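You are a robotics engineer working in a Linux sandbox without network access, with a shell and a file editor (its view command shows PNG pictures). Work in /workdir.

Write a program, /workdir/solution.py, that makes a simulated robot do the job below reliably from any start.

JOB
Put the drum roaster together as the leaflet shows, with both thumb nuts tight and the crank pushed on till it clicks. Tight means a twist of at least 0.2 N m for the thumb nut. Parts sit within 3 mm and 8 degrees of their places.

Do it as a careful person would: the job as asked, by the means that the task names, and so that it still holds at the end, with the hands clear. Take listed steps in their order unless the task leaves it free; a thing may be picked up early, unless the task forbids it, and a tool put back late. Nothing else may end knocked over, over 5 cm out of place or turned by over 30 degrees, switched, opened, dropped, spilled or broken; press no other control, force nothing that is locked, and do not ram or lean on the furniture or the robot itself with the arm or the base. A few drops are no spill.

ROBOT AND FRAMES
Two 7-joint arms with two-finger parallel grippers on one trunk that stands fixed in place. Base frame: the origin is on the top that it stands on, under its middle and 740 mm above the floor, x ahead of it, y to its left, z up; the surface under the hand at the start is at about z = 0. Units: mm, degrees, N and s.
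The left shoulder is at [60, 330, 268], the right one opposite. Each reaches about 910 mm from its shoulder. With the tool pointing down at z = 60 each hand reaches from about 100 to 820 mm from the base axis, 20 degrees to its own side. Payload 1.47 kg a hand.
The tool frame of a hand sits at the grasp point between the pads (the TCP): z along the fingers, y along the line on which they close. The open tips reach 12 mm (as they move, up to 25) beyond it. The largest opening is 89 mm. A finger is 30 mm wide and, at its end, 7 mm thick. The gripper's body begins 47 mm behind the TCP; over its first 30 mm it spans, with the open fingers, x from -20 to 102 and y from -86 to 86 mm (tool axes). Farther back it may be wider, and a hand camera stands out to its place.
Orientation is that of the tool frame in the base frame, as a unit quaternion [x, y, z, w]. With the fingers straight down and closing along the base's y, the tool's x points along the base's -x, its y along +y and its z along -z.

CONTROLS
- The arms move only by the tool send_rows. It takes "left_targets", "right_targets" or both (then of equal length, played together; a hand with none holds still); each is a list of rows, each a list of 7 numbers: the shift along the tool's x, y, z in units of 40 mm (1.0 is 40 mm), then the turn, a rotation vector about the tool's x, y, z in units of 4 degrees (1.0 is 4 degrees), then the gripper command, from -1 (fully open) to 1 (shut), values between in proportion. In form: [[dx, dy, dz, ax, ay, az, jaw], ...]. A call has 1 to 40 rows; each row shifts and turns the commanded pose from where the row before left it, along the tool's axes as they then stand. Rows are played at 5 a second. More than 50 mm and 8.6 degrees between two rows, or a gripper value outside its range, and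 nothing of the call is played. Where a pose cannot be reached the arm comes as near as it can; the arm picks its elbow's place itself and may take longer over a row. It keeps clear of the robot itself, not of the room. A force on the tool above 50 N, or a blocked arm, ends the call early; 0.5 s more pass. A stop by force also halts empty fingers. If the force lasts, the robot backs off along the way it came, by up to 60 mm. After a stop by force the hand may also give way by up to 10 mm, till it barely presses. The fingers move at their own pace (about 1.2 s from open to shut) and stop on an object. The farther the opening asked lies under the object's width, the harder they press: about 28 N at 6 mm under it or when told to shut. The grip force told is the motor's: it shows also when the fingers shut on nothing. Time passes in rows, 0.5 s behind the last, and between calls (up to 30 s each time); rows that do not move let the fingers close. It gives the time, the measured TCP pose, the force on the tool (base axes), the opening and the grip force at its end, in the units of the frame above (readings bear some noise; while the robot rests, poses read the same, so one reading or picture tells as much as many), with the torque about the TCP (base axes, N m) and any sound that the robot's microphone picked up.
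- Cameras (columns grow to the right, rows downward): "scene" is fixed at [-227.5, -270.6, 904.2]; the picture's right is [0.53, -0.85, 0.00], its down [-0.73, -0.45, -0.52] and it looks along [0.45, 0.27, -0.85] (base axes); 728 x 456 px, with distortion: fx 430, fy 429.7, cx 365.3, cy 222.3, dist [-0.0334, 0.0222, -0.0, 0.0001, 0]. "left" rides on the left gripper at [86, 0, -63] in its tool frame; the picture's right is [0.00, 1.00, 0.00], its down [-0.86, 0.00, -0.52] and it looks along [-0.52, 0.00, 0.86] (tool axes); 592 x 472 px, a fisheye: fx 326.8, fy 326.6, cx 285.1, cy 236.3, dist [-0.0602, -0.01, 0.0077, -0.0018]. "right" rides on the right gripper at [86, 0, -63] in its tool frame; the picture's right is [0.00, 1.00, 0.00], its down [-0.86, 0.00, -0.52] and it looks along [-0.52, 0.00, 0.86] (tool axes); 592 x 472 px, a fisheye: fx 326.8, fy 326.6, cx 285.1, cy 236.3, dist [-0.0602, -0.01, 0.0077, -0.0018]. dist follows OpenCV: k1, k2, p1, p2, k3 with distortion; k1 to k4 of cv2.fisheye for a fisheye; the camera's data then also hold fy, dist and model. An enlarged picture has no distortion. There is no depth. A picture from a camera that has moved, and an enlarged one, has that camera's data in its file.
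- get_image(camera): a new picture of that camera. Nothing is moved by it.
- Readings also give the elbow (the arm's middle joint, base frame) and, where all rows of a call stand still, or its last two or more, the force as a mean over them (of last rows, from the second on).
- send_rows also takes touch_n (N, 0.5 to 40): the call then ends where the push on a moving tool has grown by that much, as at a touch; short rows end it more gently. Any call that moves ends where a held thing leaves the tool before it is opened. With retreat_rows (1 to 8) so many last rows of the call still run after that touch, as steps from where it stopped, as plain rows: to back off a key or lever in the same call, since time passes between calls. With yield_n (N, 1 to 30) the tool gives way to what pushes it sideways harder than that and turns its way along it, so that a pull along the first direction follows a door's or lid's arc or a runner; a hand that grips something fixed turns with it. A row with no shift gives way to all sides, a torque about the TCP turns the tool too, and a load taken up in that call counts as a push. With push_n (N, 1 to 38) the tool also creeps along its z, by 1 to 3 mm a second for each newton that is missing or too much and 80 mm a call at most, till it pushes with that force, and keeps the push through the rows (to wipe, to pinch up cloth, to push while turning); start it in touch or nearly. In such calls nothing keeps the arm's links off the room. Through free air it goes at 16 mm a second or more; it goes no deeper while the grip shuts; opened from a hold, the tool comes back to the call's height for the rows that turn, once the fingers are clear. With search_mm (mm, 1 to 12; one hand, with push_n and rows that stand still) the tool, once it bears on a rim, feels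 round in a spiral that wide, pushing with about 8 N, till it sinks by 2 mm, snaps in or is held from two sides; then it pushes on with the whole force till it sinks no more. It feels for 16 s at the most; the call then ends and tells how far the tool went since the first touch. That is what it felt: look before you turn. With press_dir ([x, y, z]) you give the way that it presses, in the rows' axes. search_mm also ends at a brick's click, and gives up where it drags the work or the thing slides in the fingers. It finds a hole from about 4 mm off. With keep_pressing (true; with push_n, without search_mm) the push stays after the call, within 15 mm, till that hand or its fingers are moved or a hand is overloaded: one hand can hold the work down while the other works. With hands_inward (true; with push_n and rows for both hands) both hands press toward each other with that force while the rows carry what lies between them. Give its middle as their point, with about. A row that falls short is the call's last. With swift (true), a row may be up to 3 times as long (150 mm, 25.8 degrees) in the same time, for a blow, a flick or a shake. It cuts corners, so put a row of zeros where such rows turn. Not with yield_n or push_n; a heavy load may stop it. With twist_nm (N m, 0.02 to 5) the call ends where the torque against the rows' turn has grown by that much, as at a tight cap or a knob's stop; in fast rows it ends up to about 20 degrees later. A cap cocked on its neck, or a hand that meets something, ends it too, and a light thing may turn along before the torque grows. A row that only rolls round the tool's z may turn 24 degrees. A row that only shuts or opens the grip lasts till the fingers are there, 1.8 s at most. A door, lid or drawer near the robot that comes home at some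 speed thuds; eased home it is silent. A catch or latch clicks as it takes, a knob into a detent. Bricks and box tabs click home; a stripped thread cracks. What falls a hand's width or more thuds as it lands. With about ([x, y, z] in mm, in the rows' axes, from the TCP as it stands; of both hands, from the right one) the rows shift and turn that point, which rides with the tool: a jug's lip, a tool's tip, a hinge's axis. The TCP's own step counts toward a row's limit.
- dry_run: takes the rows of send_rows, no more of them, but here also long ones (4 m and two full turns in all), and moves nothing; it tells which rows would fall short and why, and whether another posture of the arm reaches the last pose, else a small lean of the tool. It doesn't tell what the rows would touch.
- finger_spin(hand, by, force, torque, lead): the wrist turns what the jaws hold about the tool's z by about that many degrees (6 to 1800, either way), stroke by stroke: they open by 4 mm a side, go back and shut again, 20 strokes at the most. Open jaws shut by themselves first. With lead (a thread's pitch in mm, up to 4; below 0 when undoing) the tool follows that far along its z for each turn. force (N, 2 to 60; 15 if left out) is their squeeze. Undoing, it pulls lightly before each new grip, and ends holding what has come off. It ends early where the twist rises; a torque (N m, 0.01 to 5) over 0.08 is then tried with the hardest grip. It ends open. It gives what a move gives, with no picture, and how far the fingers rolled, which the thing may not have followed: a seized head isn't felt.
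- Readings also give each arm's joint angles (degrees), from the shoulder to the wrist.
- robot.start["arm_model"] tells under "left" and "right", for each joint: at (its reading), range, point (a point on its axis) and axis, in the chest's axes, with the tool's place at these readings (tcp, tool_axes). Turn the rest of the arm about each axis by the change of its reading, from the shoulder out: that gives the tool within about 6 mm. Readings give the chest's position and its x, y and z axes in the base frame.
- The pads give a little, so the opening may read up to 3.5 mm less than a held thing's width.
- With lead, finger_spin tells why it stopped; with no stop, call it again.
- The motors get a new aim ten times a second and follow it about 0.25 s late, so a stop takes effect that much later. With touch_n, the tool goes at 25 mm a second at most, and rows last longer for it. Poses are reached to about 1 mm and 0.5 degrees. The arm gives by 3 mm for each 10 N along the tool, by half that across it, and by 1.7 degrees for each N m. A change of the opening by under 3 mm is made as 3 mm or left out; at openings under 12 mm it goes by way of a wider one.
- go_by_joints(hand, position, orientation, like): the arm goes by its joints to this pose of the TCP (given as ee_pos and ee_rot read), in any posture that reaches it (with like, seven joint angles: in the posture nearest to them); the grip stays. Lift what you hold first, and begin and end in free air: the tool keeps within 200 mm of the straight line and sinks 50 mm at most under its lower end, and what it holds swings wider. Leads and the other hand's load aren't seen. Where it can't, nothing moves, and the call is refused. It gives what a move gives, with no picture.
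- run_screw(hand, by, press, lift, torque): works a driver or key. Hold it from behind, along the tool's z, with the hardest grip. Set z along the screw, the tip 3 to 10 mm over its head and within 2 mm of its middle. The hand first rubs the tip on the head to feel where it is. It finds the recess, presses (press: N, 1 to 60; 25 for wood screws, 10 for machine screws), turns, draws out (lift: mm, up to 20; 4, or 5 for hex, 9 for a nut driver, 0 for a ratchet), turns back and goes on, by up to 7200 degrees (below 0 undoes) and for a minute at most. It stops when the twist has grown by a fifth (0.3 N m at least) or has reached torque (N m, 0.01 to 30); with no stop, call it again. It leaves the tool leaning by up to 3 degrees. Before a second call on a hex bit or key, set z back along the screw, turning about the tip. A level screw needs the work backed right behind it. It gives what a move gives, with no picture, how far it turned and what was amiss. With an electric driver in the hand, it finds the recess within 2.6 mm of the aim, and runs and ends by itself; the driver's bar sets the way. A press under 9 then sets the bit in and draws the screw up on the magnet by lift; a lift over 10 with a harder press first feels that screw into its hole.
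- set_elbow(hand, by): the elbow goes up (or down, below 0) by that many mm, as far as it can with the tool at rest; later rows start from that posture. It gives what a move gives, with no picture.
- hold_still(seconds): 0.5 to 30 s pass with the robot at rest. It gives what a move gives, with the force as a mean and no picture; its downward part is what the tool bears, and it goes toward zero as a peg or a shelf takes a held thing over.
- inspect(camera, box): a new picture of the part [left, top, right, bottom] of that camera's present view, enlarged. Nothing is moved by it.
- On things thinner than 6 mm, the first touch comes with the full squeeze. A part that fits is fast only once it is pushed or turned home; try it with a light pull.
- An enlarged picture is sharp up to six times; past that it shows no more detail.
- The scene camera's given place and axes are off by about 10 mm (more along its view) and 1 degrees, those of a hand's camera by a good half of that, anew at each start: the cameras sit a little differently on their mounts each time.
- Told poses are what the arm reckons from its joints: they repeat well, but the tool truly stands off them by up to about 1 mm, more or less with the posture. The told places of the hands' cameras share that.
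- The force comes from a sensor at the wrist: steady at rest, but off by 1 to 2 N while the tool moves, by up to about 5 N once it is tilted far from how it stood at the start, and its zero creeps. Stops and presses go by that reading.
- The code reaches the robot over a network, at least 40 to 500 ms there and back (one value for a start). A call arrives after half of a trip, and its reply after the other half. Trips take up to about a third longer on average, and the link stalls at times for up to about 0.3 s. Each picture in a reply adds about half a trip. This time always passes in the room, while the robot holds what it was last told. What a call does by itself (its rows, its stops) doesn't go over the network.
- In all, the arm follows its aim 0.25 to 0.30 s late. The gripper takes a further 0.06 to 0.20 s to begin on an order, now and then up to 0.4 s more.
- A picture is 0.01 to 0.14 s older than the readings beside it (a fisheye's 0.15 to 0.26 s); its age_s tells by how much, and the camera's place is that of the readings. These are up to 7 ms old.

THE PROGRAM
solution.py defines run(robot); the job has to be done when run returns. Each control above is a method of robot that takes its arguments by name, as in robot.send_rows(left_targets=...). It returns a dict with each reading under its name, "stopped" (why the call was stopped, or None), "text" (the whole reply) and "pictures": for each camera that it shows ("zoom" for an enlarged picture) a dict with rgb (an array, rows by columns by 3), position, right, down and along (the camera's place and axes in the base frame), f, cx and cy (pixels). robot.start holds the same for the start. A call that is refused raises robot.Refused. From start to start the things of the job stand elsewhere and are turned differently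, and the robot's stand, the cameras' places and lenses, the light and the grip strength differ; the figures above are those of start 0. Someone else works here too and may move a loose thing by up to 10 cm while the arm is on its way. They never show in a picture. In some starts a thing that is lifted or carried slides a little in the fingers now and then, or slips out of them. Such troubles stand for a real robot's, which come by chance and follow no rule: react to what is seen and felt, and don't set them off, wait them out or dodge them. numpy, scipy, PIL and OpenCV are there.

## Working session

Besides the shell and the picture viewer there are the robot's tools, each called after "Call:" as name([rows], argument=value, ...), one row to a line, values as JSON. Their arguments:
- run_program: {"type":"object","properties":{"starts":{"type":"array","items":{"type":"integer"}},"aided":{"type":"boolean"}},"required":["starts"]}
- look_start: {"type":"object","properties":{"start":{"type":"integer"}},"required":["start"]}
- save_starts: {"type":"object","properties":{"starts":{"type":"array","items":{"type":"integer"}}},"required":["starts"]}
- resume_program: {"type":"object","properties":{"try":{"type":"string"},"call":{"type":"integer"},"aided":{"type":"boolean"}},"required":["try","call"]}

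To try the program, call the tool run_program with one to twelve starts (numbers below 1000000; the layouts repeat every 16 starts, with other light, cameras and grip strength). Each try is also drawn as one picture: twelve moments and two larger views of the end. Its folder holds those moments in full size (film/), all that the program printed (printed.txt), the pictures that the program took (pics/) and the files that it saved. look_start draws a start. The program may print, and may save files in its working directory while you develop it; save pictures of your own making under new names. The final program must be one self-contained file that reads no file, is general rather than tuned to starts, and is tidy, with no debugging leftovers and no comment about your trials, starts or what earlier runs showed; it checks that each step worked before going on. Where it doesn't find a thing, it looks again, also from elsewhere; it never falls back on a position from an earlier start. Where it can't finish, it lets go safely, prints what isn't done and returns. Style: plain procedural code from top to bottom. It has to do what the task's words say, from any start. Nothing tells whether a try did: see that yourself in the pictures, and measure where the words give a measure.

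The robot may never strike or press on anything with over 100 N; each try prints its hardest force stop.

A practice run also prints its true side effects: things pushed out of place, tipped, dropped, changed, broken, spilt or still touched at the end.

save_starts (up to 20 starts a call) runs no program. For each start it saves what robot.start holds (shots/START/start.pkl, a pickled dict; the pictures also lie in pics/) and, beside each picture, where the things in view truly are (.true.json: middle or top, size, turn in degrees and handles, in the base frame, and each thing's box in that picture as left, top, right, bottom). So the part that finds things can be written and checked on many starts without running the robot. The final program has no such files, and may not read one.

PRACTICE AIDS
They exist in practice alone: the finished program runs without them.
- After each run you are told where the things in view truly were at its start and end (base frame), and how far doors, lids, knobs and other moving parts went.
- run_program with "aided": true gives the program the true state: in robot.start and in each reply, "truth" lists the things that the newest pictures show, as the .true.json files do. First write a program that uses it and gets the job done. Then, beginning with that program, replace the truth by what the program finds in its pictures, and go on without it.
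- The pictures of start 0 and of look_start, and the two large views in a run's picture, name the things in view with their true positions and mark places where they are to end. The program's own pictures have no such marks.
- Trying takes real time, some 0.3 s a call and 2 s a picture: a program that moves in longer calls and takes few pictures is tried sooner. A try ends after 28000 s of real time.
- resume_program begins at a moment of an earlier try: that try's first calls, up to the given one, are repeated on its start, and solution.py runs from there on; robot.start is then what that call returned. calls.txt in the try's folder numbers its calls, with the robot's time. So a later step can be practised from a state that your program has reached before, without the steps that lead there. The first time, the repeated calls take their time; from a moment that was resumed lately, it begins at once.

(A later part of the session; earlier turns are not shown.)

```bash
cd /workdir && cat src/d_arms.py src/e_survey.py
```

```text
# ---------------------------------------------------------------- the arms

def note(reply):
    state["reading"] = reply
    state["sounds"] = state.get("sounds", "") + str(reply.get("heard", ""))
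    return reply


def reading(hand, name):
    return np.array(state["reading"][f"{hand}_{name}"], float)


def tool_pose(hand):
    pose = frame(reading(hand, "ee_pos"))
    pose[:3, :3] = Rotation.from_quat(reading(hand, "ee_rot")).as_matrix()
    return pose


def opening_of(hand):
    return float(reading(hand, "grip_width"))


def joints_of(hand):
    return reading(hand, "joint angles")


def other(hand):
    return HANDS[hand == HANDS[0]]


def side_of(hand):
    return 1 if hand == "left" else -1


def bearing_of(hand, point):
    return np.degrees(np.arctan2(*(point - state["arms"][hand]["shoulder"])[1::-1]))


def downward(at=(0, 0, 0), yaw=0.0, lean=0.0):
    """A tool pose with the fingers down. Its camera is toward the robot at yaw 0, and a lean raises it."""
    return frame(at, ry=180 + lean, rz=yaw)


def arm_model(start, hand):
    model = {key: np.array(value, float) for key, value in start["arm_model"][hand].items()}
    model["tool"] = frame(model["tcp"])
    model["tool"][:3, :3] = Rotation.from_matrix(model["tool_axes"].T).as_matrix()
    model["chest"] = frame(start["chest position"])
    model["shoulder"] = transform(model["chest"], model["point"][1])
    return model


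def arm_frames(hand, joints):
    """The tool pose, a point on each joint's axis, and the axes, at the given joint angles."""
    model = state["arms"][hand]
    turn, shift, points, axes = AXES, model["chest"][:3, 3], [], []
    for point, axis, angle in zip(model["point"], model["axis"], np.radians(joints - model["at"])):
        points.append(turn @ point + shift)
        axes.append(turn @ axis)
        turn = turn @ cv2.Rodrigues(axis * angle)[0]
        shift = points[-1] - turn @ point
    pose = frame(shift)
    pose[:3, :3] = turn
    return pose @ model["tool"], np.array(points), np.array(axes)


def solve(hand, pose, joints, movable=(1, 1, 1, 1, 1, 1, 1)):
    """Joint angles near the given ones that put the tool at a pose; None if there are none within range."""
    for _ in range(30):
        tool, points, axes = arm_frames(hand, joints)
        error = np.r_[pose[:3, 3] - tool[:3, 3], 200 * cv2.Rodrigues(pose[:3, :3] @ tool[:3, :3].T)[0].ravel()]
        if np.linalg.norm(error) < 0.3:
            joints = np.r_[joints[:6], (joints[6] + 180) % 360 - 180]
            low, high = state["arms"][hand]["range"].T
            margin = np.array([8, 5, 8, 4, 8, 5, 12])
            return joints if (joints > low + margin).all() and (joints < high - margin).all() and joints[3] > 35 else None
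        jacobian = np.c_[np.cross(axes, tool[:3, 3] - points), 200 * axes].T * movable
        step = np.degrees(jacobian.T @ np.linalg.solve(jacobian @ jacobian.T + 100 * np.eye(6), error))
        joints = joints + step * min(1, 25 / max(abs(step).max(), 1e-9))
    return None


def posture(hand, pose):
    """The elbow-up joint angles for a tool pose."""
    wrist = transform(pose, (0, 0, -200)) - state["arms"][hand]["shoulder"]
    bearing, yaw = np.degrees(np.arctan2([wrist[1], -pose[0, 1]], [wrist[0], pose[1, 1]]))
    sign = -side_of(hand)
    seed = np.array([sign * bearing, -10, 0, 120, 0, 60, (sign * (bearing - yaw)) % 360 - 180])
    return solve(hand, pose, seed, (1, 1, 0, 1, 1, 1, 1))


def arm_balls(hand, joints):
    """Balls (x, y, z, radius) that cover the base with the upper arm, the forearm, and the wrist."""
    tool, points, axes = arm_frames(hand, joints)
    shoulder, elbow, wrist = points[1], points[3], points[5]
    forearm = wrist + axes[4] * ((elbow - wrist) @ axes[4])

    def chain(a, b, radius):
        count = 2 + int(np.linalg.norm(b - a) / 35)
        return np.c_[np.linspace(a, b, count), np.full(count, radius)]

    def wide(centre, axis, radius):
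        return chain(centre - 45 * axis, centre + 45 * axis, radius)

    return (np.r_[chain(shoulder * (1, 1, 0), shoulder, 52), chain(shoulder, points[2], 55), wide(shoulder, axes[1], 55),
                  wide(0.7 * shoulder + 0.3 * points[2], axes[1], 55)],
            np.r_[wide(elbow, axes[3], 58), wide(0.7 * forearm + 0.3 * wrist, axes[3], 45), chain(forearm, wrist, 50)],
            np.r_[wide(wrist, axes[5], 45), chain(*transform(tool, [(0, 0, -170), (0, 0, -280)]), 45)])


# ---------------------------------------------------------------- keeping clear

def ball_gap(a, b):
    return (cdist(a[:, :3], b[:, :3]) - a[:, 3:] - b[:, 3]).min()


def parking(hand):
    """The posture in which an arm waits: as far to its own side as the walls leave room."""
    for bearing in side_of(hand) * np.array([45, 30, 15, 0, -15]):
        pose = frame(state["arms"][hand]["shoulder"], rz=bearing) @ downward((380, 0, 130), 180)
        joints = posture(hand, pose)
        balls = np.concatenate(arm_balls(hand, joints)[1:])
        if (distances(state["walls"], balls[:, :3]) - balls[:, 3]).min() > 90:
            break
    return joints


def surroundings(hand, without=None, parked=False):
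    """What a hand has to keep clear of: solids, points on their edges, and the other arm, as it is or parked."""
    things = [thing for thing in state["things"] if thing is not without]
    idle = other(hand)
    joints = parking(idle) if parked else joints_of(idle)
    fixed = state["walls"] + TRUNK["solids"] + solids_at(hand_shape(89), arm_frames(idle, joints)[0])
    fixed += [solid for thing in things if thing["kind"] == "leaflet" for solid in solids_of(thing)]
    balls = np.concatenate(arm_balls(idle, joints))
    balls[:, 3] += np.where(balls[:, 2] < 200, 16, 32)
    loose = [thing for thing in things if thing["kind"] != "leaflet"]
    return {"solids": [solid - (0, 0, 0, 8) for solid in fixed] + [s for thing in loose for s in solids_of(thing)],
            "points": np.concatenate([state["clutter"]] + [points_of(thing) for thing in loose]),
            "balls": balls}


def hand_clearance(tool, opening, scene, load=None):
    """The least distance of the hand, and of the (kind, grip) that it holds, from the solids around."""
    form = hand_shape(round(opening))
    points, solids = transform(tool, form["skin"]), solids_at(form, tool)
    least = points[form["skin"][:, 2] < -30, 2].min() - 5
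    if load:
        points = np.r_[points, transform(tool @ load[1], SHAPES[load[0]]["edges"][:, :3])]
        solids = solids + solids_at(SHAPES[load[0]], tool @ load[1])
        least = min(least, (cdist(points[::4], scene["balls"][:, :3]) - scene["balls"][:, 3]).min() + 6)
    centre = transform(tool, (0, 0, -40))
    reach = np.linalg.norm(points - centre, axis=1).max() + 30
    near = [s for s, d in zip(scene["solids"], per_solid(scene["solids"], centre[None])[:, 0]) if d < reach]
    corners = scene["points"][np.linalg.norm(scene["points"] - centre, axis=1) < reach]
    return min(least, distances(near, points).min(), distances(solids, corners).min(initial=1e3))


def arm_clearance(hand, joints, opening, scene):
    """The least distance of the arm from its surroundings, and of the hand from both arms."""
    upper, fore, wrist = arm_balls(hand, joints)
    balls = np.r_[upper[upper[:, 2] > 200], fore, wrist]
    skin = transform(arm_frames(hand, joints)[0], hand_shape(round(opening))["skin"][::3])
    skin = np.c_[skin, np.zeros(len(skin))]
    return min((distances(scene["solids"], balls[:, :3]) - balls[:, 3]).min(),
               ball_gap(np.r_[balls, skin], scene["balls"]), ball_gap(np.r_[wrist, skin], upper) - 8)


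def clearance(hand, joints, opening, scene, load=None):
    return min(hand_clearance(arm_frames(hand, joints)[0], opening, scene, load),
               arm_clearance(hand, joints, opening, scene))


def line_clearance(hand, poses, opening, scene, load=None):
    """The clearance along poses that the hand passes from the elbow-up posture at the first; -99 if out of reach."""
    joints, least = posture(hand, poses[0]), 1e3
    for pose in poses:
        joints = None if joints is None else solve(hand, pose, joints)
        if joints is None or least < -2:
            return -99.0
        least = min(least, clearance(hand, joints, opening, scene, load))
    return least


# ---------------------------------------------------------------- moving

def send(hand, rows, **options):
    for first in range(0, len(rows), 40):
        reply = note(state["robot"].send_rows(**{f"{hand}_targets": rows[first:first + 40]}, **options))
        if reply["stopped"]:
            break
    return reply["stopped"]


def still_rows(hand, count):
    return [[0.0] * 6 + [state["jaw"][hand]]] * count


def rows_to(hand, goal, step):
    start = tool_pose(hand)
    turn, shift = untwist(inverse(start) @ goal)[3:], goal[:3, 3] - start[:3, 3]
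    count = int(np.ceil(max(1, np.linalg.norm(shift) / step, np.linalg.norm(turn) / min(7, step / 2))))
    axes = [(start @ twist(np.r_[0, 0, 0, turn * i / count]))[:3, :3] for i in range(count)]
    return [np.r_[shift @ a / 40 / count, turn / 4 / count, state["jaw"][hand]].tolist() for a in axes]


def glide(hand, goal, step=25):
    """Move in a straight line through free air."""
    stopped = send(hand, rows_to(hand, goal, step) + still_rows(hand, 2))
    if stopped or gap(tool_pose(hand), goal)[0] > 8:
        raise Trouble(f"the {hand} hand did not get through: {stopped or 'out of reach'}")


def settle(hand, goal, step=15):
    """Move to a pose, unless the hand is there, and correct what is left of the error."""
    for _ in range(3):
        error = untwist(inverse(tool_pose(hand)) @ goal)
        if abs(error[:3]).max() < 0.65 and abs(error[3:]).max() < 0.4:
            break
        glide(hand, tool_pose(hand) @ twist(error * (1 if abs(error).max() > 1.5 else 0.6)), step)


def feel(hand, goal, force, step=4):
    """Move in a straight line until the hand touches something. Tells whether it did."""
    return bool(send(hand, rows_to(hand, goal, step) + still_rows(hand, 1), touch_n=force))


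def set_opening(hand, width):
    state["jaw"][hand] = float(np.clip(1 - width / 44.5, -1, 1))
    send(hand, still_rows(hand, 3))


def go_to(hand, pose, joints):
    reply = note(state["robot"].go_by_joints(hand=hand, position=pose[:3, 3].tolist(), like=joints.tolist(),
                                             orientation=Rotation.from_matrix(pose[:3, :3]).as_quat().tolist()))
    if reply["stopped"]:
        raise Trouble(f"the {hand} hand was stopped: {reply['stopped']}")


def relax(hand):
    """Make the arm aim at the pose that it is in, so that it presses on nothing."""
    attempt(go_to, hand, tool_pose(hand), joints_of(hand))


def joint_path(start, end):
    return np.linspace(start, end, 2 + int(abs((end - start) * (2, 2, 1, 2, 1, 1, 0.6)).max() / 6))


def overhead(hand, pose):
    """A pose above the given one and well away from the arm's own base."""
    outward = (pose[:3, 3] - state["arms"][hand]["shoulder"]) * (1, 1, 0)
    radius = np.linalg.norm(outward)
    return shifted(pose, outward * (np.clip(radius, 260, 600) / radius - 1) + (0, 0, max(0, 270 - pose[2, 3])))


def route(hand, goal, load=None, without=None):
    """Postures by which the hand gets to a pose with room to spare; None if there are none."""
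    scene, opening, here = surroundings(hand, without), opening_of(hand), joints_of(hand)
    there = posture(hand, goal)
    if there is None:
        return None
    rise, fall = (solve(hand, overhead(hand, pose), q) for pose, q in ((tool_pose(hand), here), (goal, there)))
    middle = posture(hand, downward((330, side_of(hand) * 230, 340), 180))
    at_ends = min(clearance(hand, q, opening, scene, load) - 2 for q in (here, there))
    best, most_room = None, min(8, at_ends)
    for stops in ([], [rise], [fall], [rise, fall], [rise, middle, fall], [middle, fall], [rise, middle], [middle]):
        if any(q is None for q in stops):
            continue
        stops, room = [here] + stops + [there], 1e3
        for q in np.concatenate([joint_path(a, b)[1:] for a, b in zip(stops, stops[1:])]):
            room = min(room, clearance(hand, q, opening, scene, load))
            if room <= most_room:
                break
        else:
            best, most_room = stops, room + 1
            if room >= min(25, at_ends):
                break
    return best and [q for a, b in zip(best, best[1:]) for q in np.linspace(a, b, 2 + int(abs(b - a)[0] / 75))[1:]]


def travel(hand, goal, load=None, without=None):
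    stops = route(hand, goal, load, without)
    if stops is None:
        raise Trouble(f"no free way for the {hand} hand")
    for joints in stops:
        pose = goal if joints is stops[-1] else arm_frames(hand, joints)[0]
        if max(gap(tool_pose(hand), pose)) > 1.5:
            go_to(hand, pose, joints)
    send(hand, still_rows(hand, 2))


def park(hand):
    pose = arm_frames(hand, parking(hand))[0]
    if gap(tool_pose(hand), pose)[0] > 20:
        travel(hand, pose)


def look_at(hand, point, distance, yaws, leans):
    """Point a hand's camera at a place from the first free direction of those given. Tells whether it could."""
    scene, lens = surroundings(hand), state["lens"][hand]
    focus = transform(inverse(lens["tool"]) @ lens["told"], (0, 0, distance))
    for yaw, lean in itertools.product(yaws, leans):
        pose = downward(point, yaw, lean) @ frame(-focus)
        if line_clearance(hand, [pose], opening_of(hand), scene) > 25 and attempt(travel, hand, pose):
            return True
    return False
# ---------------------------------------------------------------- getting to know the bench

def stand_in(views):
    """The stand's rough pose in the wide view that shows it best, or None."""
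    found = []
    for view in views:
        for pose, _ in candidates(STAND, [view], (150, 560, -400, 400), 3):
            pose = match("stand", pose, [view], (span(4, 2), span(4, 2), span(12, 4)), span(2, 2))
            found.append(fit("stand", pose, [view], (4, 4, 6, 1, 1, 2), reaches=(4, 2, 1.2)))
    pose, support = max(found, key=lambda item: item[1])
    print("stand", [round(s, 2) for _, s in found])
    return frame((*pose[:2, 3], PLATE), rz=heading(pose)) if support > 0.4 else None


def find_room(views):
    """Note the leaflet, and put walls where the bare bench ends behind and to the right of the stand."""
    stand = state["stand"]["pose"]
    state["things"] = [thing for thing in state["things"] if thing["kind"] != "leaflet"]
    x, y = stand[:2, 3]
    pose, score = candidates(LEAFLET, views, (x + 60, x + 320, y - 250, y + 250), 1)[0]
    if score > LEAFLET["least"]:
        state["things"].append({"kind": "leaflet", "pose": pose})
    local = level_grid((0, 900, -300, 700), -PLATE, 5)
    bare = np.zeros(local.shape[:2], np.float32)
    for view in views:
        pixels = project(view, transform(stand, local))
        bare = np.maximum(bare, sample(colour_map(view, "bare") * unobstructed(view), pixels) * in_picture(view, pixels))
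    bare = cv2.morphologyEx(np.uint8(bare > 0.7), cv2.MORPH_OPEN, np.ones((7, 7))) > 0
    right, back = local[bare.sum(1) > 12, 0, 0].max(initial=300), local[0, bare.sum(0) > 12, 1].max(initial=200)
    state["walls"] = [np.array([plane]) @ inverse(stand) for plane in ((-1, 0, 0, right - 10), (0, -1, 0, back - 10))]
    print("walls", right, back, "leaflet", pose[:2, 3], heading(pose), score)


def calibrate(hand):
    """Find how a hand's camera truly sits, by looking at the stand from all sides."""
    stand, sightings = state["stand"], []
    bearing = bearing_of(hand, stand["pose"][:3, 3])
    for yaw, lean in ((50, 30), (60, -5), (140, 10), (215, 28), (300, 10), (260, 0), (100, 20)):
        yaws = bearing + side_of(hand) * yaw + np.array([0, 20, -20])
        if len(sightings) == 5 or not look_at(hand, raised(stand["pose"], 55)[:3, 3], 320, yaws, (lean, 20)):
            continue
        state["views"].append(wide_view(hand))
        view = close_view(hand, points_of(stand), 20)
        pose = match("stand", stand["pose"], [view], (span(20, 2.5), span(20, 2.5), span(15, 5)), span(2, 2))
        pose, support = fit("stand", pose, [view], (4, 4, 6, 1, 1, 2), reaches=(5, 3, 1.5, 0.8, 0.6))
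        print(hand, "cal", yaw, untwist(pose).round(2), round(support, 2))
        if support > 0.4:
            sightings.append((view, inverse(camera_pose(view)) @ pose))
    if len(sightings) < 3:
        raise Trouble(f"the {hand} camera could not be calibrated")

    def errors(values):
        back = inverse(frame(values[6:9], rz=values[9]) @ frame((0, 0, 50)))
        misfits = [untwist(back @ view["told"] @ twist(values[:6]) @ seen @ frame((0, 0, 50))) for view, seen in sightings]
        return np.r_[(misfits / np.array([0.2, 0.2, 0.3, 0.07, 0.07, 0.05])).ravel(),
                     values[:6] / (6, 6, 10, 0.7, 0.7, 0.7), (values[8] - PLATE) / 0.7]

    result = least_squares(errors, np.r_[np.zeros(6), stand["pose"][:3, 3], heading(stand["pose"])], loss="soft_l1")
    print(hand, "mount", result.x.round(2), "worst", abs(result.fun).max().round(1))
    state["mount"][hand] = twist(result.x[:6])
    stand["pose"] = stand[hand] = frame(result.x[6:9], rz=result.x[9])


def sweep(hand):
    """Wide views of a hand's half of the bench, back to the robot's feet."""
    for x, y, yaw in ((150, 90, 180), (130, 200, 135), (230, 400, 180)):
        side = side_of(hand)
        if look_at(hand, (x, side * y, 0), 400, -side * yaw + np.array([0, 30, -30, 60, -60]), (15, 0, 30)):
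            state["views"].append(wide_view(hand))


def kit_area():
    x, y = state["stand"]["pose"][:2, 3]
    return -60, x + 260, y - 540, y + 500


def take_stock(views):
    """Note the parts as they are laid out."""
    for kind, rests in RESTS.items():
        state["things"] += identify(rests[:1], views, kit_area(), 0.3)[:1 + (kind in ("cap", "nut"))]
        state["things"] += [{"kind": "drum rest", "pose": raised(drum["pose"], -DRUM_REST)}
                            for drum in loose("drum") if kind == "drum"]


def loose(kind):
    return [thing for thing in state["things"] if thing["kind"] == kind and not thing.get("seated")]


def forget(thing):
    state["things"] = [known for known in state["things"] if known is not thing]
    state["last seen"][thing["kind"]] = thing["pose"][:2, 3]


def search_for(kind):
    """Look for a missing part: from two sides where it was last seen, then all over the bench."""
    count, views = len(loose(kind)), []
    last = state["last seen"].get(kind, state["stand"]["pose"][:2, 3])
    spots = level_grid(np.add(kit_area(), (190, 0, 130, 0)), 0, 260).reshape(-1, 3)
    for spot in [np.r_[last, 0]] + sorted(spots, key=lambda spot: np.linalg.norm(spot[:2] - last)):
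        hand = min(HANDS, key=lambda h: abs(np.linalg.norm((spot - state["arms"][h]["shoulder"])[:2]) - 380))
        attempt(park, other(hand))
        for yaw in (120, 240):
            yaws = bearing_of(hand, spot) + yaw + np.array([0, 30, -30, 60, -60])
            if look_at(hand, spot, 360, yaws, (20, 0)):
                views.append(wide_view(hand))
        take_stock(views)
        if len(loose(kind)) > count:
            return
    raise Trouble(f"the {kind} is nowhere to be seen")


def begin(robot):
    note(robot.start)
    state.update(robot=robot, things=[], walls=[], failed=[], clutter=np.zeros((0, 3)), jaw=dict.fromkeys(HANDS, -1.0),
                 mount=dict.fromkeys(HANDS, frame()), arms={hand: arm_model(robot.start, hand) for hand in HANDS},
                 lens={hand: make_view(robot.start["pictures"][hand], hand) for hand in HANDS}, plan=None)
    state["views"], state["last seen"] = list(state["lens"].values()), {}
    pose = stand_in(state["views"])
    state["stand"] = {"kind": "stand", "pose": pose}
    state["things"].append(state["stand"])
    find_room(state["views"])
    for hand in HANDS:
        park(other(hand))
        calibrate(hand)
        sweep(hand)
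    find_room(state["views"])
    take_stock(state["views"])
```

```bash
cd /workdir && cat src/f_handling.py src/g_job.py
```

```text
# ---------------------------------------------------------------- choosing grasps
# A hold is a spot between the fingertips in the part's frame, the hand's yaws there and the part's width.

ALL_ROUND = np.arange(0, 360, 20)
SYMMETRY = {"pan": (0, 180), "cap": (0, 180), "burner": ALL_ROUND, "ring": ALL_ROUND, "nut": ALL_ROUND}
FITTING_HOLDS = {
    "pan": [((0, 0, 4.5), (90,), 50)],
    "burner": [((0, 0, 12), (90,), 42)],
    "ring": [((0, 0, 3.5), (90,), 34.8)],
    "screen": [((0, 11.7, 70), (0, 180), 2.6)],
    "drum": [((69, 0, -5.5), (180,), 22), ((-69, 0, -5.5), (0,), 22)],
    "cap": [((0, 0, 2.5), (180,), 54)],
    "nut": [((0, 0, 3.5), (90,), 25)],
    "crank": [((23.5, 0, -8.5), (0, 180), 22)],
}
OTHER_HOLDS = {
    "pan": [((x, 0, 3), (0, 180), 58) for x in (0, 25)] + [((53.8, 0, 5), (90, 270), 2.4)],
    "screen": [((x, 11.7, 70), (0, 180), 2.6) for x in (-35, 35)] + [((x, -8, 70), (90, 270), 2.6) for x in (-60.7, 60.7)],
    "cap": [((0, 0, 2.5), (90,), 16)],
    "crank": [((30, 54, -8.5), (0, 180), 21), ((10.5, 0, -8.5), (90, 270), 21), ((30, 54, -8.5), (90, 270), 58)],
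}
HOVER, PLAY = 70.0, 12.0


def grasp_pose(spot, yaw, lean, width):
    """The tool in the part's frame, with the low corner of its fingertips close to the spot."""
    corner = 12 * np.clip(lean / 30, -1, 1)
    lift = (15 - abs(corner)) * np.sin(np.radians(abs(lean)))
    return raised(downward(spot, yaw, lean), lift) @ frame((corner, 0, -tip_depth(width)))


def approach(tool, length=HOVER):
    return [tool @ frame((0, 0, -back)) for back in np.linspace(length, 0, 2 + int(length / 25))]


def pick_clearance(plan, pose, scene):
    """How much room there is to come down on a part at a pose, and to lift it."""
    hand, opening, poses = plan["hand"], plan["width"] + PLAY, approach(pose @ inverse(plan["grip"]))
    least = hand_clearance(poses[-1], opening, scene)
    if least > 1:
        least = line_clearance(hand, poses, opening, scene)
    if least > 1:
        least = min(least, *[hand_clearance(p, plan["width"], scene, load_of(plan)) + 4 for p in poses[:-1]])
    return least


def load_of(plan):
    return plan["thing"]["kind"], plan["grip"]


def plans_for(thing, holds, lean, seat=None):
    """The ways to pick a part up, roomiest first. With a seat, only those in which the hand can reach that too."""
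    kind, plans = thing["kind"], []
    itself = {"solids": SHAPES[kind]["solids"], "points": SHAPES[kind]["edges"][:, :3]}
    for hand in HANDS:
        scene = surroundings(hand, thing, parked=True)
        for spot, yaws, width in holds:
            for yaw in yaws:
                tool = grasp_pose(spot, yaw, lean, width)
                fingers = solids_at(hand_shape(round(width + PLAY)), tool)
                if lean and distances(fingers, itself["points"]).min() < 1:
                    continue
                if seat is not None and any(posture(hand, raised(seat @ tool, z)) is None for z in (0, 100)):
                    continue
                for spin in SYMMETRY.get(kind, (0,)):
                    plan = {"thing": thing, "hand": hand, "grip": inverse(tool), "width": width, "spin": frame(rz=spin)}
                    pose = thing["pose"] @ plan["spin"]
                    room = pick_clearance(plan, pose, scene)
                    if room > 2:
                        joints = posture(hand, pose @ tool)
                        strain = 99 if joints is None else abs(joints[3] - 135) / 15 + max(0, abs(joints[6]) - 110) / 20
                        failures = sum(h == hand and max(gap(p, pose @ tool)) < 20 for h, p in state["failed"])
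                        plans.append(plan | {"merit": min(room, 15) - strain - 12 * failures})
    return sorted(plans, key=lambda plan: -plan["merit"])


def open_places(thing):
    """Places on the bare bench with plenty of room around them, nearest to a part first."""
    area = kit_area()
    field, known = top_view(state["views"], area, 0, "bare")
    bare = cv2.medianBlur(np.uint8(known & (field[..., 2] > 0.4)), 5)
    roomy = 2 * cv2.distanceTransform(bare, cv2.DIST_L2, 3)[::12, ::12]
    places = level_grid(area, 3, 2)[::12, ::12]
    size = np.linalg.norm(np.ptp(SHAPES[thing["kind"]]["edges"][:, :2], axis=0)) / 2
    places = places[roomy > size + 15]
    solids = [solid for o in state["things"] if o is not thing for solid in solids_of(o)]
    places = places[np.minimum(distances(solids, places), distances(solids, places + (0, 0, 50))) > size + 25]
    return sorted(places, key=lambda place: np.linalg.norm(place - thing["pose"][:3, 3]))


def better_place(plan, seat):
    """A pose on the bench where a held part can be put down and then taken in the way that its seat needs."""
    thing, hand = plan["thing"], plan["hand"]
    kind, shoulder = thing["kind"], state["arms"][hand]["shoulder"]
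    scene, lying, present = surroundings(hand, thing, parked=True), thing["pose"], state["things"]
    middle = points_of(thing).mean(0)
    state["things"] = present + [{"kind": k, "pose": seat_of(k)} for k in ("screen", "drum") if loose(k)]
    try:
        for place in [p for p in open_places(thing) if 250 < np.linalg.norm((p - shoulder)[:2]) < 600][:60]:
            for turn in (0, 45, -45, 90, -90, 135, -135, 180):
                thing["pose"] = frame((*place[:2], 0), rz=turn) @ shifted(lying, -middle * (1, 1, 0))
                if pick_clearance(plan, thing["pose"] @ plan["spin"], scene) > 12 and any(
                        p["merit"] > 8 for p in plans_for(thing, FITTING_HOLDS[kind], 0, seat)):
                    return thing["pose"] @ plan["spin"]
    finally:
        thing["pose"], state["things"] = lying, present
    return None


def any_plans(thing, enough):
    """Ways to pick a part up in any hold, with the hand leaning no more than it must."""
    holds, plans = FITTING_HOLDS[thing["kind"]] + OTHER_HOLDS.get(thing["kind"], []), []
    for lean in (0, 15, -15, 25, -25, 35, 45, 55):
        if not any(plan["merit"] > enough for plan in plans):
            plans += [plan | {"merit": plan["merit"] - abs(lean) / 8} for plan in plans_for(thing, holds, lean)]
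    return sorted(plans, key=lambda plan: -plan["merit"])


def moving_plan(thing, seat):
    """A way to move a part to a better place, or None."""
    for plan in any_plans(thing, 9)[:6]:
        place = better_place(plan, seat)
        if place is not None:
            return plan | {"place": place}
    return None


def choose_plan(things, seat):
    """A grasp that suits the seat, or else one to move a part to a better place first."""
    kind = things[0]["kind"]
    direct = [plan for thing in things for plan in plans_for(thing, FITTING_HOLDS[kind], 0, seat)]
    direct.sort(key=lambda plan: -plan["merit"])
    if kind != "drum" and not (direct and direct[0]["merit"] > 0):
        for thing in things:
            plan = moving_plan(thing, seat)
            if plan:
                return plan
    if not direct:
        raise Trouble(f"there is no room to grasp the {kind}")
    return direct[0]


# ---------------------------------------------------------------- picking up and putting down

def blockers_for(thing):
    return [solid for o in state["things"] if o is not thing and gap(o["pose"], thing["pose"])[0] < 350
            for solid in solids_of(o)]


def sight(hand, thing, slack):
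    """Measure closely where a part stands on the bench, within slack mm of where it was."""
    view = close_view(hand, points_of(thing), slack + 6)
    pose, support = on_bench(thing, [view], slack, blockers_for(thing))
    print("  sight", thing["kind"], untwist(inverse(thing["pose"]) @ pose).round(2), round(support, 2))
    if support < 0.42:
        raise Trouble(f"the {thing['kind']} is not where it was")
    thing["pose"] = pose


def pick_up(plan):
    hand, thing, width = plan["hand"], plan["thing"], plan["width"]
    kind = thing["kind"]
    thing["pose"], state["plan"] = thing["pose"] @ plan["spin"], plan

    def tool(back):
        return thing["pose"] @ inverse(plan["grip"]) @ frame((0, 0, -back))

    plan["aim"] = tool(0)
    park(other(hand))
    set_opening(hand, width + PLAY)
    travel(hand, tool(HOVER))
    for back, slack in ((25, 9), (0, 3)):
        sight(hand, thing, slack)
        if feel(hand, tool(back), 6, 5):
            raise Trouble(f"the fingers met something on the way to the {kind}")
    if kind == "drum":
        glide(hand, tool(0) @ frame((-2.5, 0, 0)), 2)
    set_opening(hand, 0)
    if not max(width - 3.5, 0.5) < opening_of(hand) < width + 2:
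        raise Trouble(f"the {kind} was not grasped properly")
    start = tool_pose(hand)
    plan["grip"] = shifted(plan["grip"], (inverse(start) @ thing["pose"] - plan["grip"])[:3, 3] * (1, 0, 1))
    plan.update(held=True, origin=thing["pose"], first_grip=plan["grip"])
    glide(hand, raised(start, 8), 4)
    glide(hand, start @ frame((0, 0, -HOVER)), 15)
    check_grip(plan)


def holding(plan):
    return plan.get("held") and opening_of(plan["hand"]) > plan["width"] / 4


def measure_grip(plan, view=None):
    """Measure how the part sits in the hand, where it may have slid. Tells whether it was seen there."""
    hand, thing = plan["hand"], plan["thing"]
    kind, tool = thing["kind"], tool_pose(hand)
    thing["pose"] = tool @ plan["grip"]
    views, blockers = [view or close_view(hand, points_of(thing), 16)], blockers_for(thing)
    pads = tool @ frame((0, 0, tip_depth(plan["width"]) - 6), rx=90)
    pose, support = fit(kind, thing["pose"], views, (0.7, 0.5, 0.5, 0.5, 1, 1.5), (2, 1.2, 0.8, 0.5), blockers, pads)
    slid = match(kind, thing["pose"], views, (span(12, 1.5), span(12, 1.5), [0]), span(24, 3), blockers, pads)
    slid, slid_support = fit(kind, slid, views, (2, 2, 0.5, 0.5, 1, 3), (2, 1.2, 0.8, 0.5), blockers, pads)
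    print("  grip", kind, untwist(inverse(pads) @ pose @ inverse(thing["pose"]) @ pads).round(2), round(support, 2), untwist(inverse(pads) @ slid @ inverse(thing["pose"]) @ pads).round(1), round(slid_support, 2))
    if slid_support > support + 0.08:
        pose, support = slid, slid_support
    if support > 0.35:
        thing["pose"], plan["grip"] = pose, inverse(tool) @ pose
    return support > 0.35


def check_grip(plan, view=None):
    kind = plan["thing"]["kind"]
    if not holding(plan) or not measure_grip(plan, view):
        raise Trouble(f"the {kind} has slipped")
    distance, angle = gap(inverse(plan["grip"]), inverse(plan["first_grip"]))
    if distance > 12 or angle > 12:
        raise Trouble(f"the {kind} has slid too far in the fingers")


def let_go(plan, back):
    hand, thing = plan["hand"], plan["thing"]
    thing["pose"], plan["held"] = tool_pose(hand) @ plan["grip"], False
    set_opening(hand, opening_of(hand) + 5)
    glide(hand, tool_pose(hand) @ frame((0, 0, -back)), 15)


def put_down(plan, place):
    hand = plan["hand"]
    travel(hand, place @ inverse(plan["grip"]) @ frame((0, 0, -HOVER)), load_of(plan), plan["thing"])
    measure_grip(plan)
    tool = place @ inverse(plan["grip"])
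    feel(hand, raised(tool, 5), 6, 5)
    feel(hand, raised(tool, -8), 3, 1)
    if not holding(plan):
        raise Trouble(f"the {plan['thing']['kind']} has slipped")
    let_go(plan, HOVER)
    sight(hand, plan["thing"], 6)
    state["plan"] = None


def back_off(hand):
    """Open the fingers a little and draw the hand back till it is clear of everything."""
    set_opening(hand, opening_of(hand) + 5)
    for _ in range(4):
        if tool_pose(hand)[2, 3] < 130 or hand_clearance(tool_pose(hand), opening_of(hand), surroundings(hand)) < 15:
            glide(hand, tool_pose(hand) @ frame((0, 0, -40)), 15)


def recover():
    """After trouble: put down what is still in the hand, or else look where the part is now."""
    plan = state["plan"]
    if plan is None:
        return
    hand, thing = plan["hand"], plan["thing"]
    state["failed"].append((hand, plan["aim"]))
    send(hand, still_rows(hand, 5))
    if holding(plan) and attempt(put_down, plan, plan.get("place", plan["origin"])):
        return
    if holding(plan):
        feel(hand, raised(tool_pose(hand), -tool_pose(hand)[2, 3]), 4, 4)
    if plan.get("held"):
        thing["pose"] = tool_pose(hand) @ plan["grip"]
    state["plan"] = None
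    forget(thing)
    attempt(back_off, hand)
    attempt(search_for, thing["kind"])
# ---------------------------------------------------------------- the assembly

AXIS = POST_TOP + 0.5
STEPS = [  # the part, its seat on the stand, how far from that it starts to engage, and from how high it comes
    ("pan", frame(), 7, 150),
    ("burner", frame((0, 0, 3)), 7, 140),
    ("ring", frame((0, 0, 36)), 10, 115),
    ("screen", frame((0, 43.3, 0)), 16, 90),
    ("drum", frame((0, 0, AXIS)), 16, 90),
    ("cap", frame((-POST_X, 0, POST_TOP), rz=180), 28.5, 70),
    ("cap", frame((POST_X, 0, POST_TOP)), 28.5, 70),
    ("nut", frame((-POST_X, PIN_Y, POST_TOP + 14), rz=-90), 14.5, 60),
    ("nut", frame((POST_X, PIN_Y, POST_TOP + 14), rz=90), 14.5, 60),
    ("crank", frame((101, 0, AXIS)), 18, 50),
]


def seat_of(kind):
    return state["stand"]["pose"] @ next(step[1] for step in STEPS if step[0] == kind)


def seat_tool(plan, seat, offset):
    return state["stand"]["pose"] @ frame(offset) @ seat @ inverse(plan["grip"])


def offset_from(plan, seat):
    return (inverse(state["stand"]["pose"]) @ tool_pose(plan["hand"]) @ plan["grip"] - seat)[:3, 3]


def along_stand(hand, offset):
    return shifted(tool_pose(hand), state["stand"]["pose"][:3, :3] @ offset)


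def line_up(plan, seat, offset):
    """Bring the held part to an offset from its seat, and measure it and the stand in one picture."""
    hand, thing, stand = plan["hand"], plan["thing"], state["stand"]
    if gap(tool_pose(hand), seat_tool(plan, seat, offset))[0] > 3:
        glide(hand, seat_tool(plan, seat, offset), 15)
    thing["pose"] = tool_pose(hand) @ plan["grip"]
    view = close_view(hand, np.r_[points_of(thing), points_of(thing | {"pose": stand["pose"] @ seat})], 25)
    check_grip(plan, view)
    pose, support = fit("stand", stand[hand], [view], (0.7, 0.7, 0.5, 0.01, 0.01, 0.1), (2, 1.2, 0.8, 0.5),
                        blockers_for(stand), stand[hand] @ frame(seat[:3, 3]))
    print("  stand", untwist(inverse(stand[hand]) @ pose).round(2), round(support, 2))
    stand["pose"] = pose if support > 0.3 else stand[hand]


def slide_in(plan, seat, entry, way=AXES[2], stop=0.0, gently=False):
    """Feel the held part onto its seat against the given way, till it is at most stop mm short of it."""
    hand = plan["hand"]

    def short():
        return offset_from(plan, seat) @ way - stop

    for _ in range(3):
        line_up(plan, seat, way * (entry + 14))
        settle(hand, seat_tool(plan, seat, way * (entry + 3)))
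        before = [np.inf]
        for force, step in [(3, 1)] * 2 if gently else [(6, 2)] + [(12, 1)] * 7:
            before.append(short())
            feel(hand, along_stand(hand, -way * (short() + 4)), force, step)
            print("  felt", offset_from(plan, seat))
            if not gently and short() > max(2, before[-2] - 1.5):
                press = tool_pose(hand)[:3, :3].T @ state["stand"]["pose"][:3, :3] @ -way
                send(hand, still_rows(hand, 3), push_n=10, search_mm=3, press_dir=press.tolist())
                relax(hand)
                print("  searched", offset_from(plan, seat))
            if short() < 2:
                measure_grip(plan)
                break
        print("  seated", offset_from(plan, seat))
        if short() < 2.5 and holding(plan):
            return
        glide(hand, along_stand(hand, way * (entry + 14 - stop - short())), 4)
    raise Trouble(f"the {plan['thing']['kind']} does not go onto its seat")


def lay_drum(plan, seat, entry):
    """The hubs go down between the posts till the fingertips, which reach just under the axis, meet a post."""
    under_axis = tip_depth(plan["width"]) - inverse(plan["grip"])[2, 3]
    slide_in(plan, seat, entry, stop=max(0, under_axis), gently=True)


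def screw_on(plan, seat, entry):
    hand = plan["hand"]
    slide_in(plan, seat, entry, stop=6.5)
    plan["held"] = False
    for _ in range(6):
        stopped = note(state["robot"].finger_spin(hand=hand, by=1800, lead=1.0, torque=0.24))["stopped"]
        print("  spun", offset_from(plan, seat))
        if stopped and "torque" not in stopped:
            raise Trouble(f"the nut could not be run down: {stopped}")
        if stopped and offset_from(plan, seat)[2] < 3:
            note(state["robot"].finger_spin(hand=hand, by=90, lead=1.0, torque=0.4))
            return
    raise Trouble("the nut does not come tight")


def push_on(plan, seat, entry):
    hand, state["sounds"] = plan["hand"], ""
    slide_in(plan, seat, entry, AXES[0], stop=2.5)
    for force in (22, 32, 40, 40):
        if not clicked():
            feel(hand, along_stand(hand, (-15, 0, 0)), force, 0.7)
            print("  pushed", offset_from(plan, seat))
    if not clicked():
        glide(hand, along_stand(hand, (entry + 18, 0, 0)), 3)
        raise Trouble("the crank does not click")


def clicked():
    return "snap" in state["sounds"] or "click" in state["sounds"]


def inspect_seat(hand, thing, seat):
    """Check that a part that was let go sits in its place."""
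    kind, thing["pose"] = thing["kind"], state["stand"]["pose"] @ seat
    form = "hub" if kind == "crank" else kind
    view = close_view(hand, points_of(thing | {"kind": form}))
    pose, support = fit(form, thing["pose"], [view], (1.5, 1.5, 1.5, 2, 2, 2), blockers=blockers_for(thing))
    print("  inspect", kind, untwist(inverse(thing["pose"]) @ pose).round(2), round(support, 2))
    distance, angle = gap(thing["pose"], pose)
    if support < 0.4 or distance > 3.5 or angle > 6:
        raise Trouble(f"the {kind} does not sit in its place")


def fit_part(kind, seat, entry, height):
    if not loose(kind):
        search_for(kind)
    for _ in range(4):
        plan = choose_plan(loose(kind), state["stand"]["pose"] @ seat)
        print(kind, plan["hand"], plan["width"], round(plan["merit"]), "place" in plan)
        pick_up(plan)
        if "place" not in plan:
            break
        put_down(plan, plan["place"])
    else:
        raise Trouble(f"the {kind} cannot be taken in the way that its seat needs")
    hand = plan["hand"]
    state["stand"]["pose"] = state["stand"][hand]
    above = ((entry + 14) * (kind == "crank"), 0, height)
    travel(hand, seat_tool(plan, seat, above), load_of(plan), plan["thing"])
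    line_up(plan, seat, above)
    {"drum": lay_drum, "nut": screw_on, "crank": push_on}.get(kind, slide_in)(plan, seat, entry)
    let_go(plan, height)
    inspect_seat(hand, plan["thing"], seat)
    plan["thing"]["seated"], state["plan"] = True, None


def free_hemmed_in():
    """Move the small parts that the screen and the drum, once they are on the stand, would put out of reach."""
    for thing in loose("cap") + loose("nut") + loose("crank"):
        present = state["things"]
        state["things"] = [o | {"pose": seat_of(o["kind"])} if o["kind"] in ("screen", "drum") else o for o in present]
        later = max([plan["merit"] for plan in any_plans(thing, 0)], default=-99)
        state["things"] = present
        plan = moving_plan(thing, seat_of(thing["kind"])) if later <= 0 else None
        print("later", thing["kind"], round(later), plan and round(plan["merit"]))
        if plan and plan["merit"] > later + 2:
            pick_up(plan)
            put_down(plan, plan["place"])


def persist(action, *arguments, tries=4):
    """Carry out an action, and after trouble recover and try again. Tells whether it worked in the end."""
    for _ in range(tries):
        snapshot()
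        if attempt(action, *arguments):
            return True
        snapshot()
        recover()
    return False


def run(robot):
    begin(robot)
    recover()
    remaining = STEPS[sum(bool(t.get("seated")) for t in state["things"]):]
    while remaining:
        if remaining[0][0] == "screen":
            persist(free_hemmed_in, tries=3)
        if not persist(fit_part, *remaining[0]):
            print("Not done:", ", ".join(step[0] for step in remaining))
            break
        remaining = remaining[1:]
    for hand in HANDS:
        attempt(park, hand)
```

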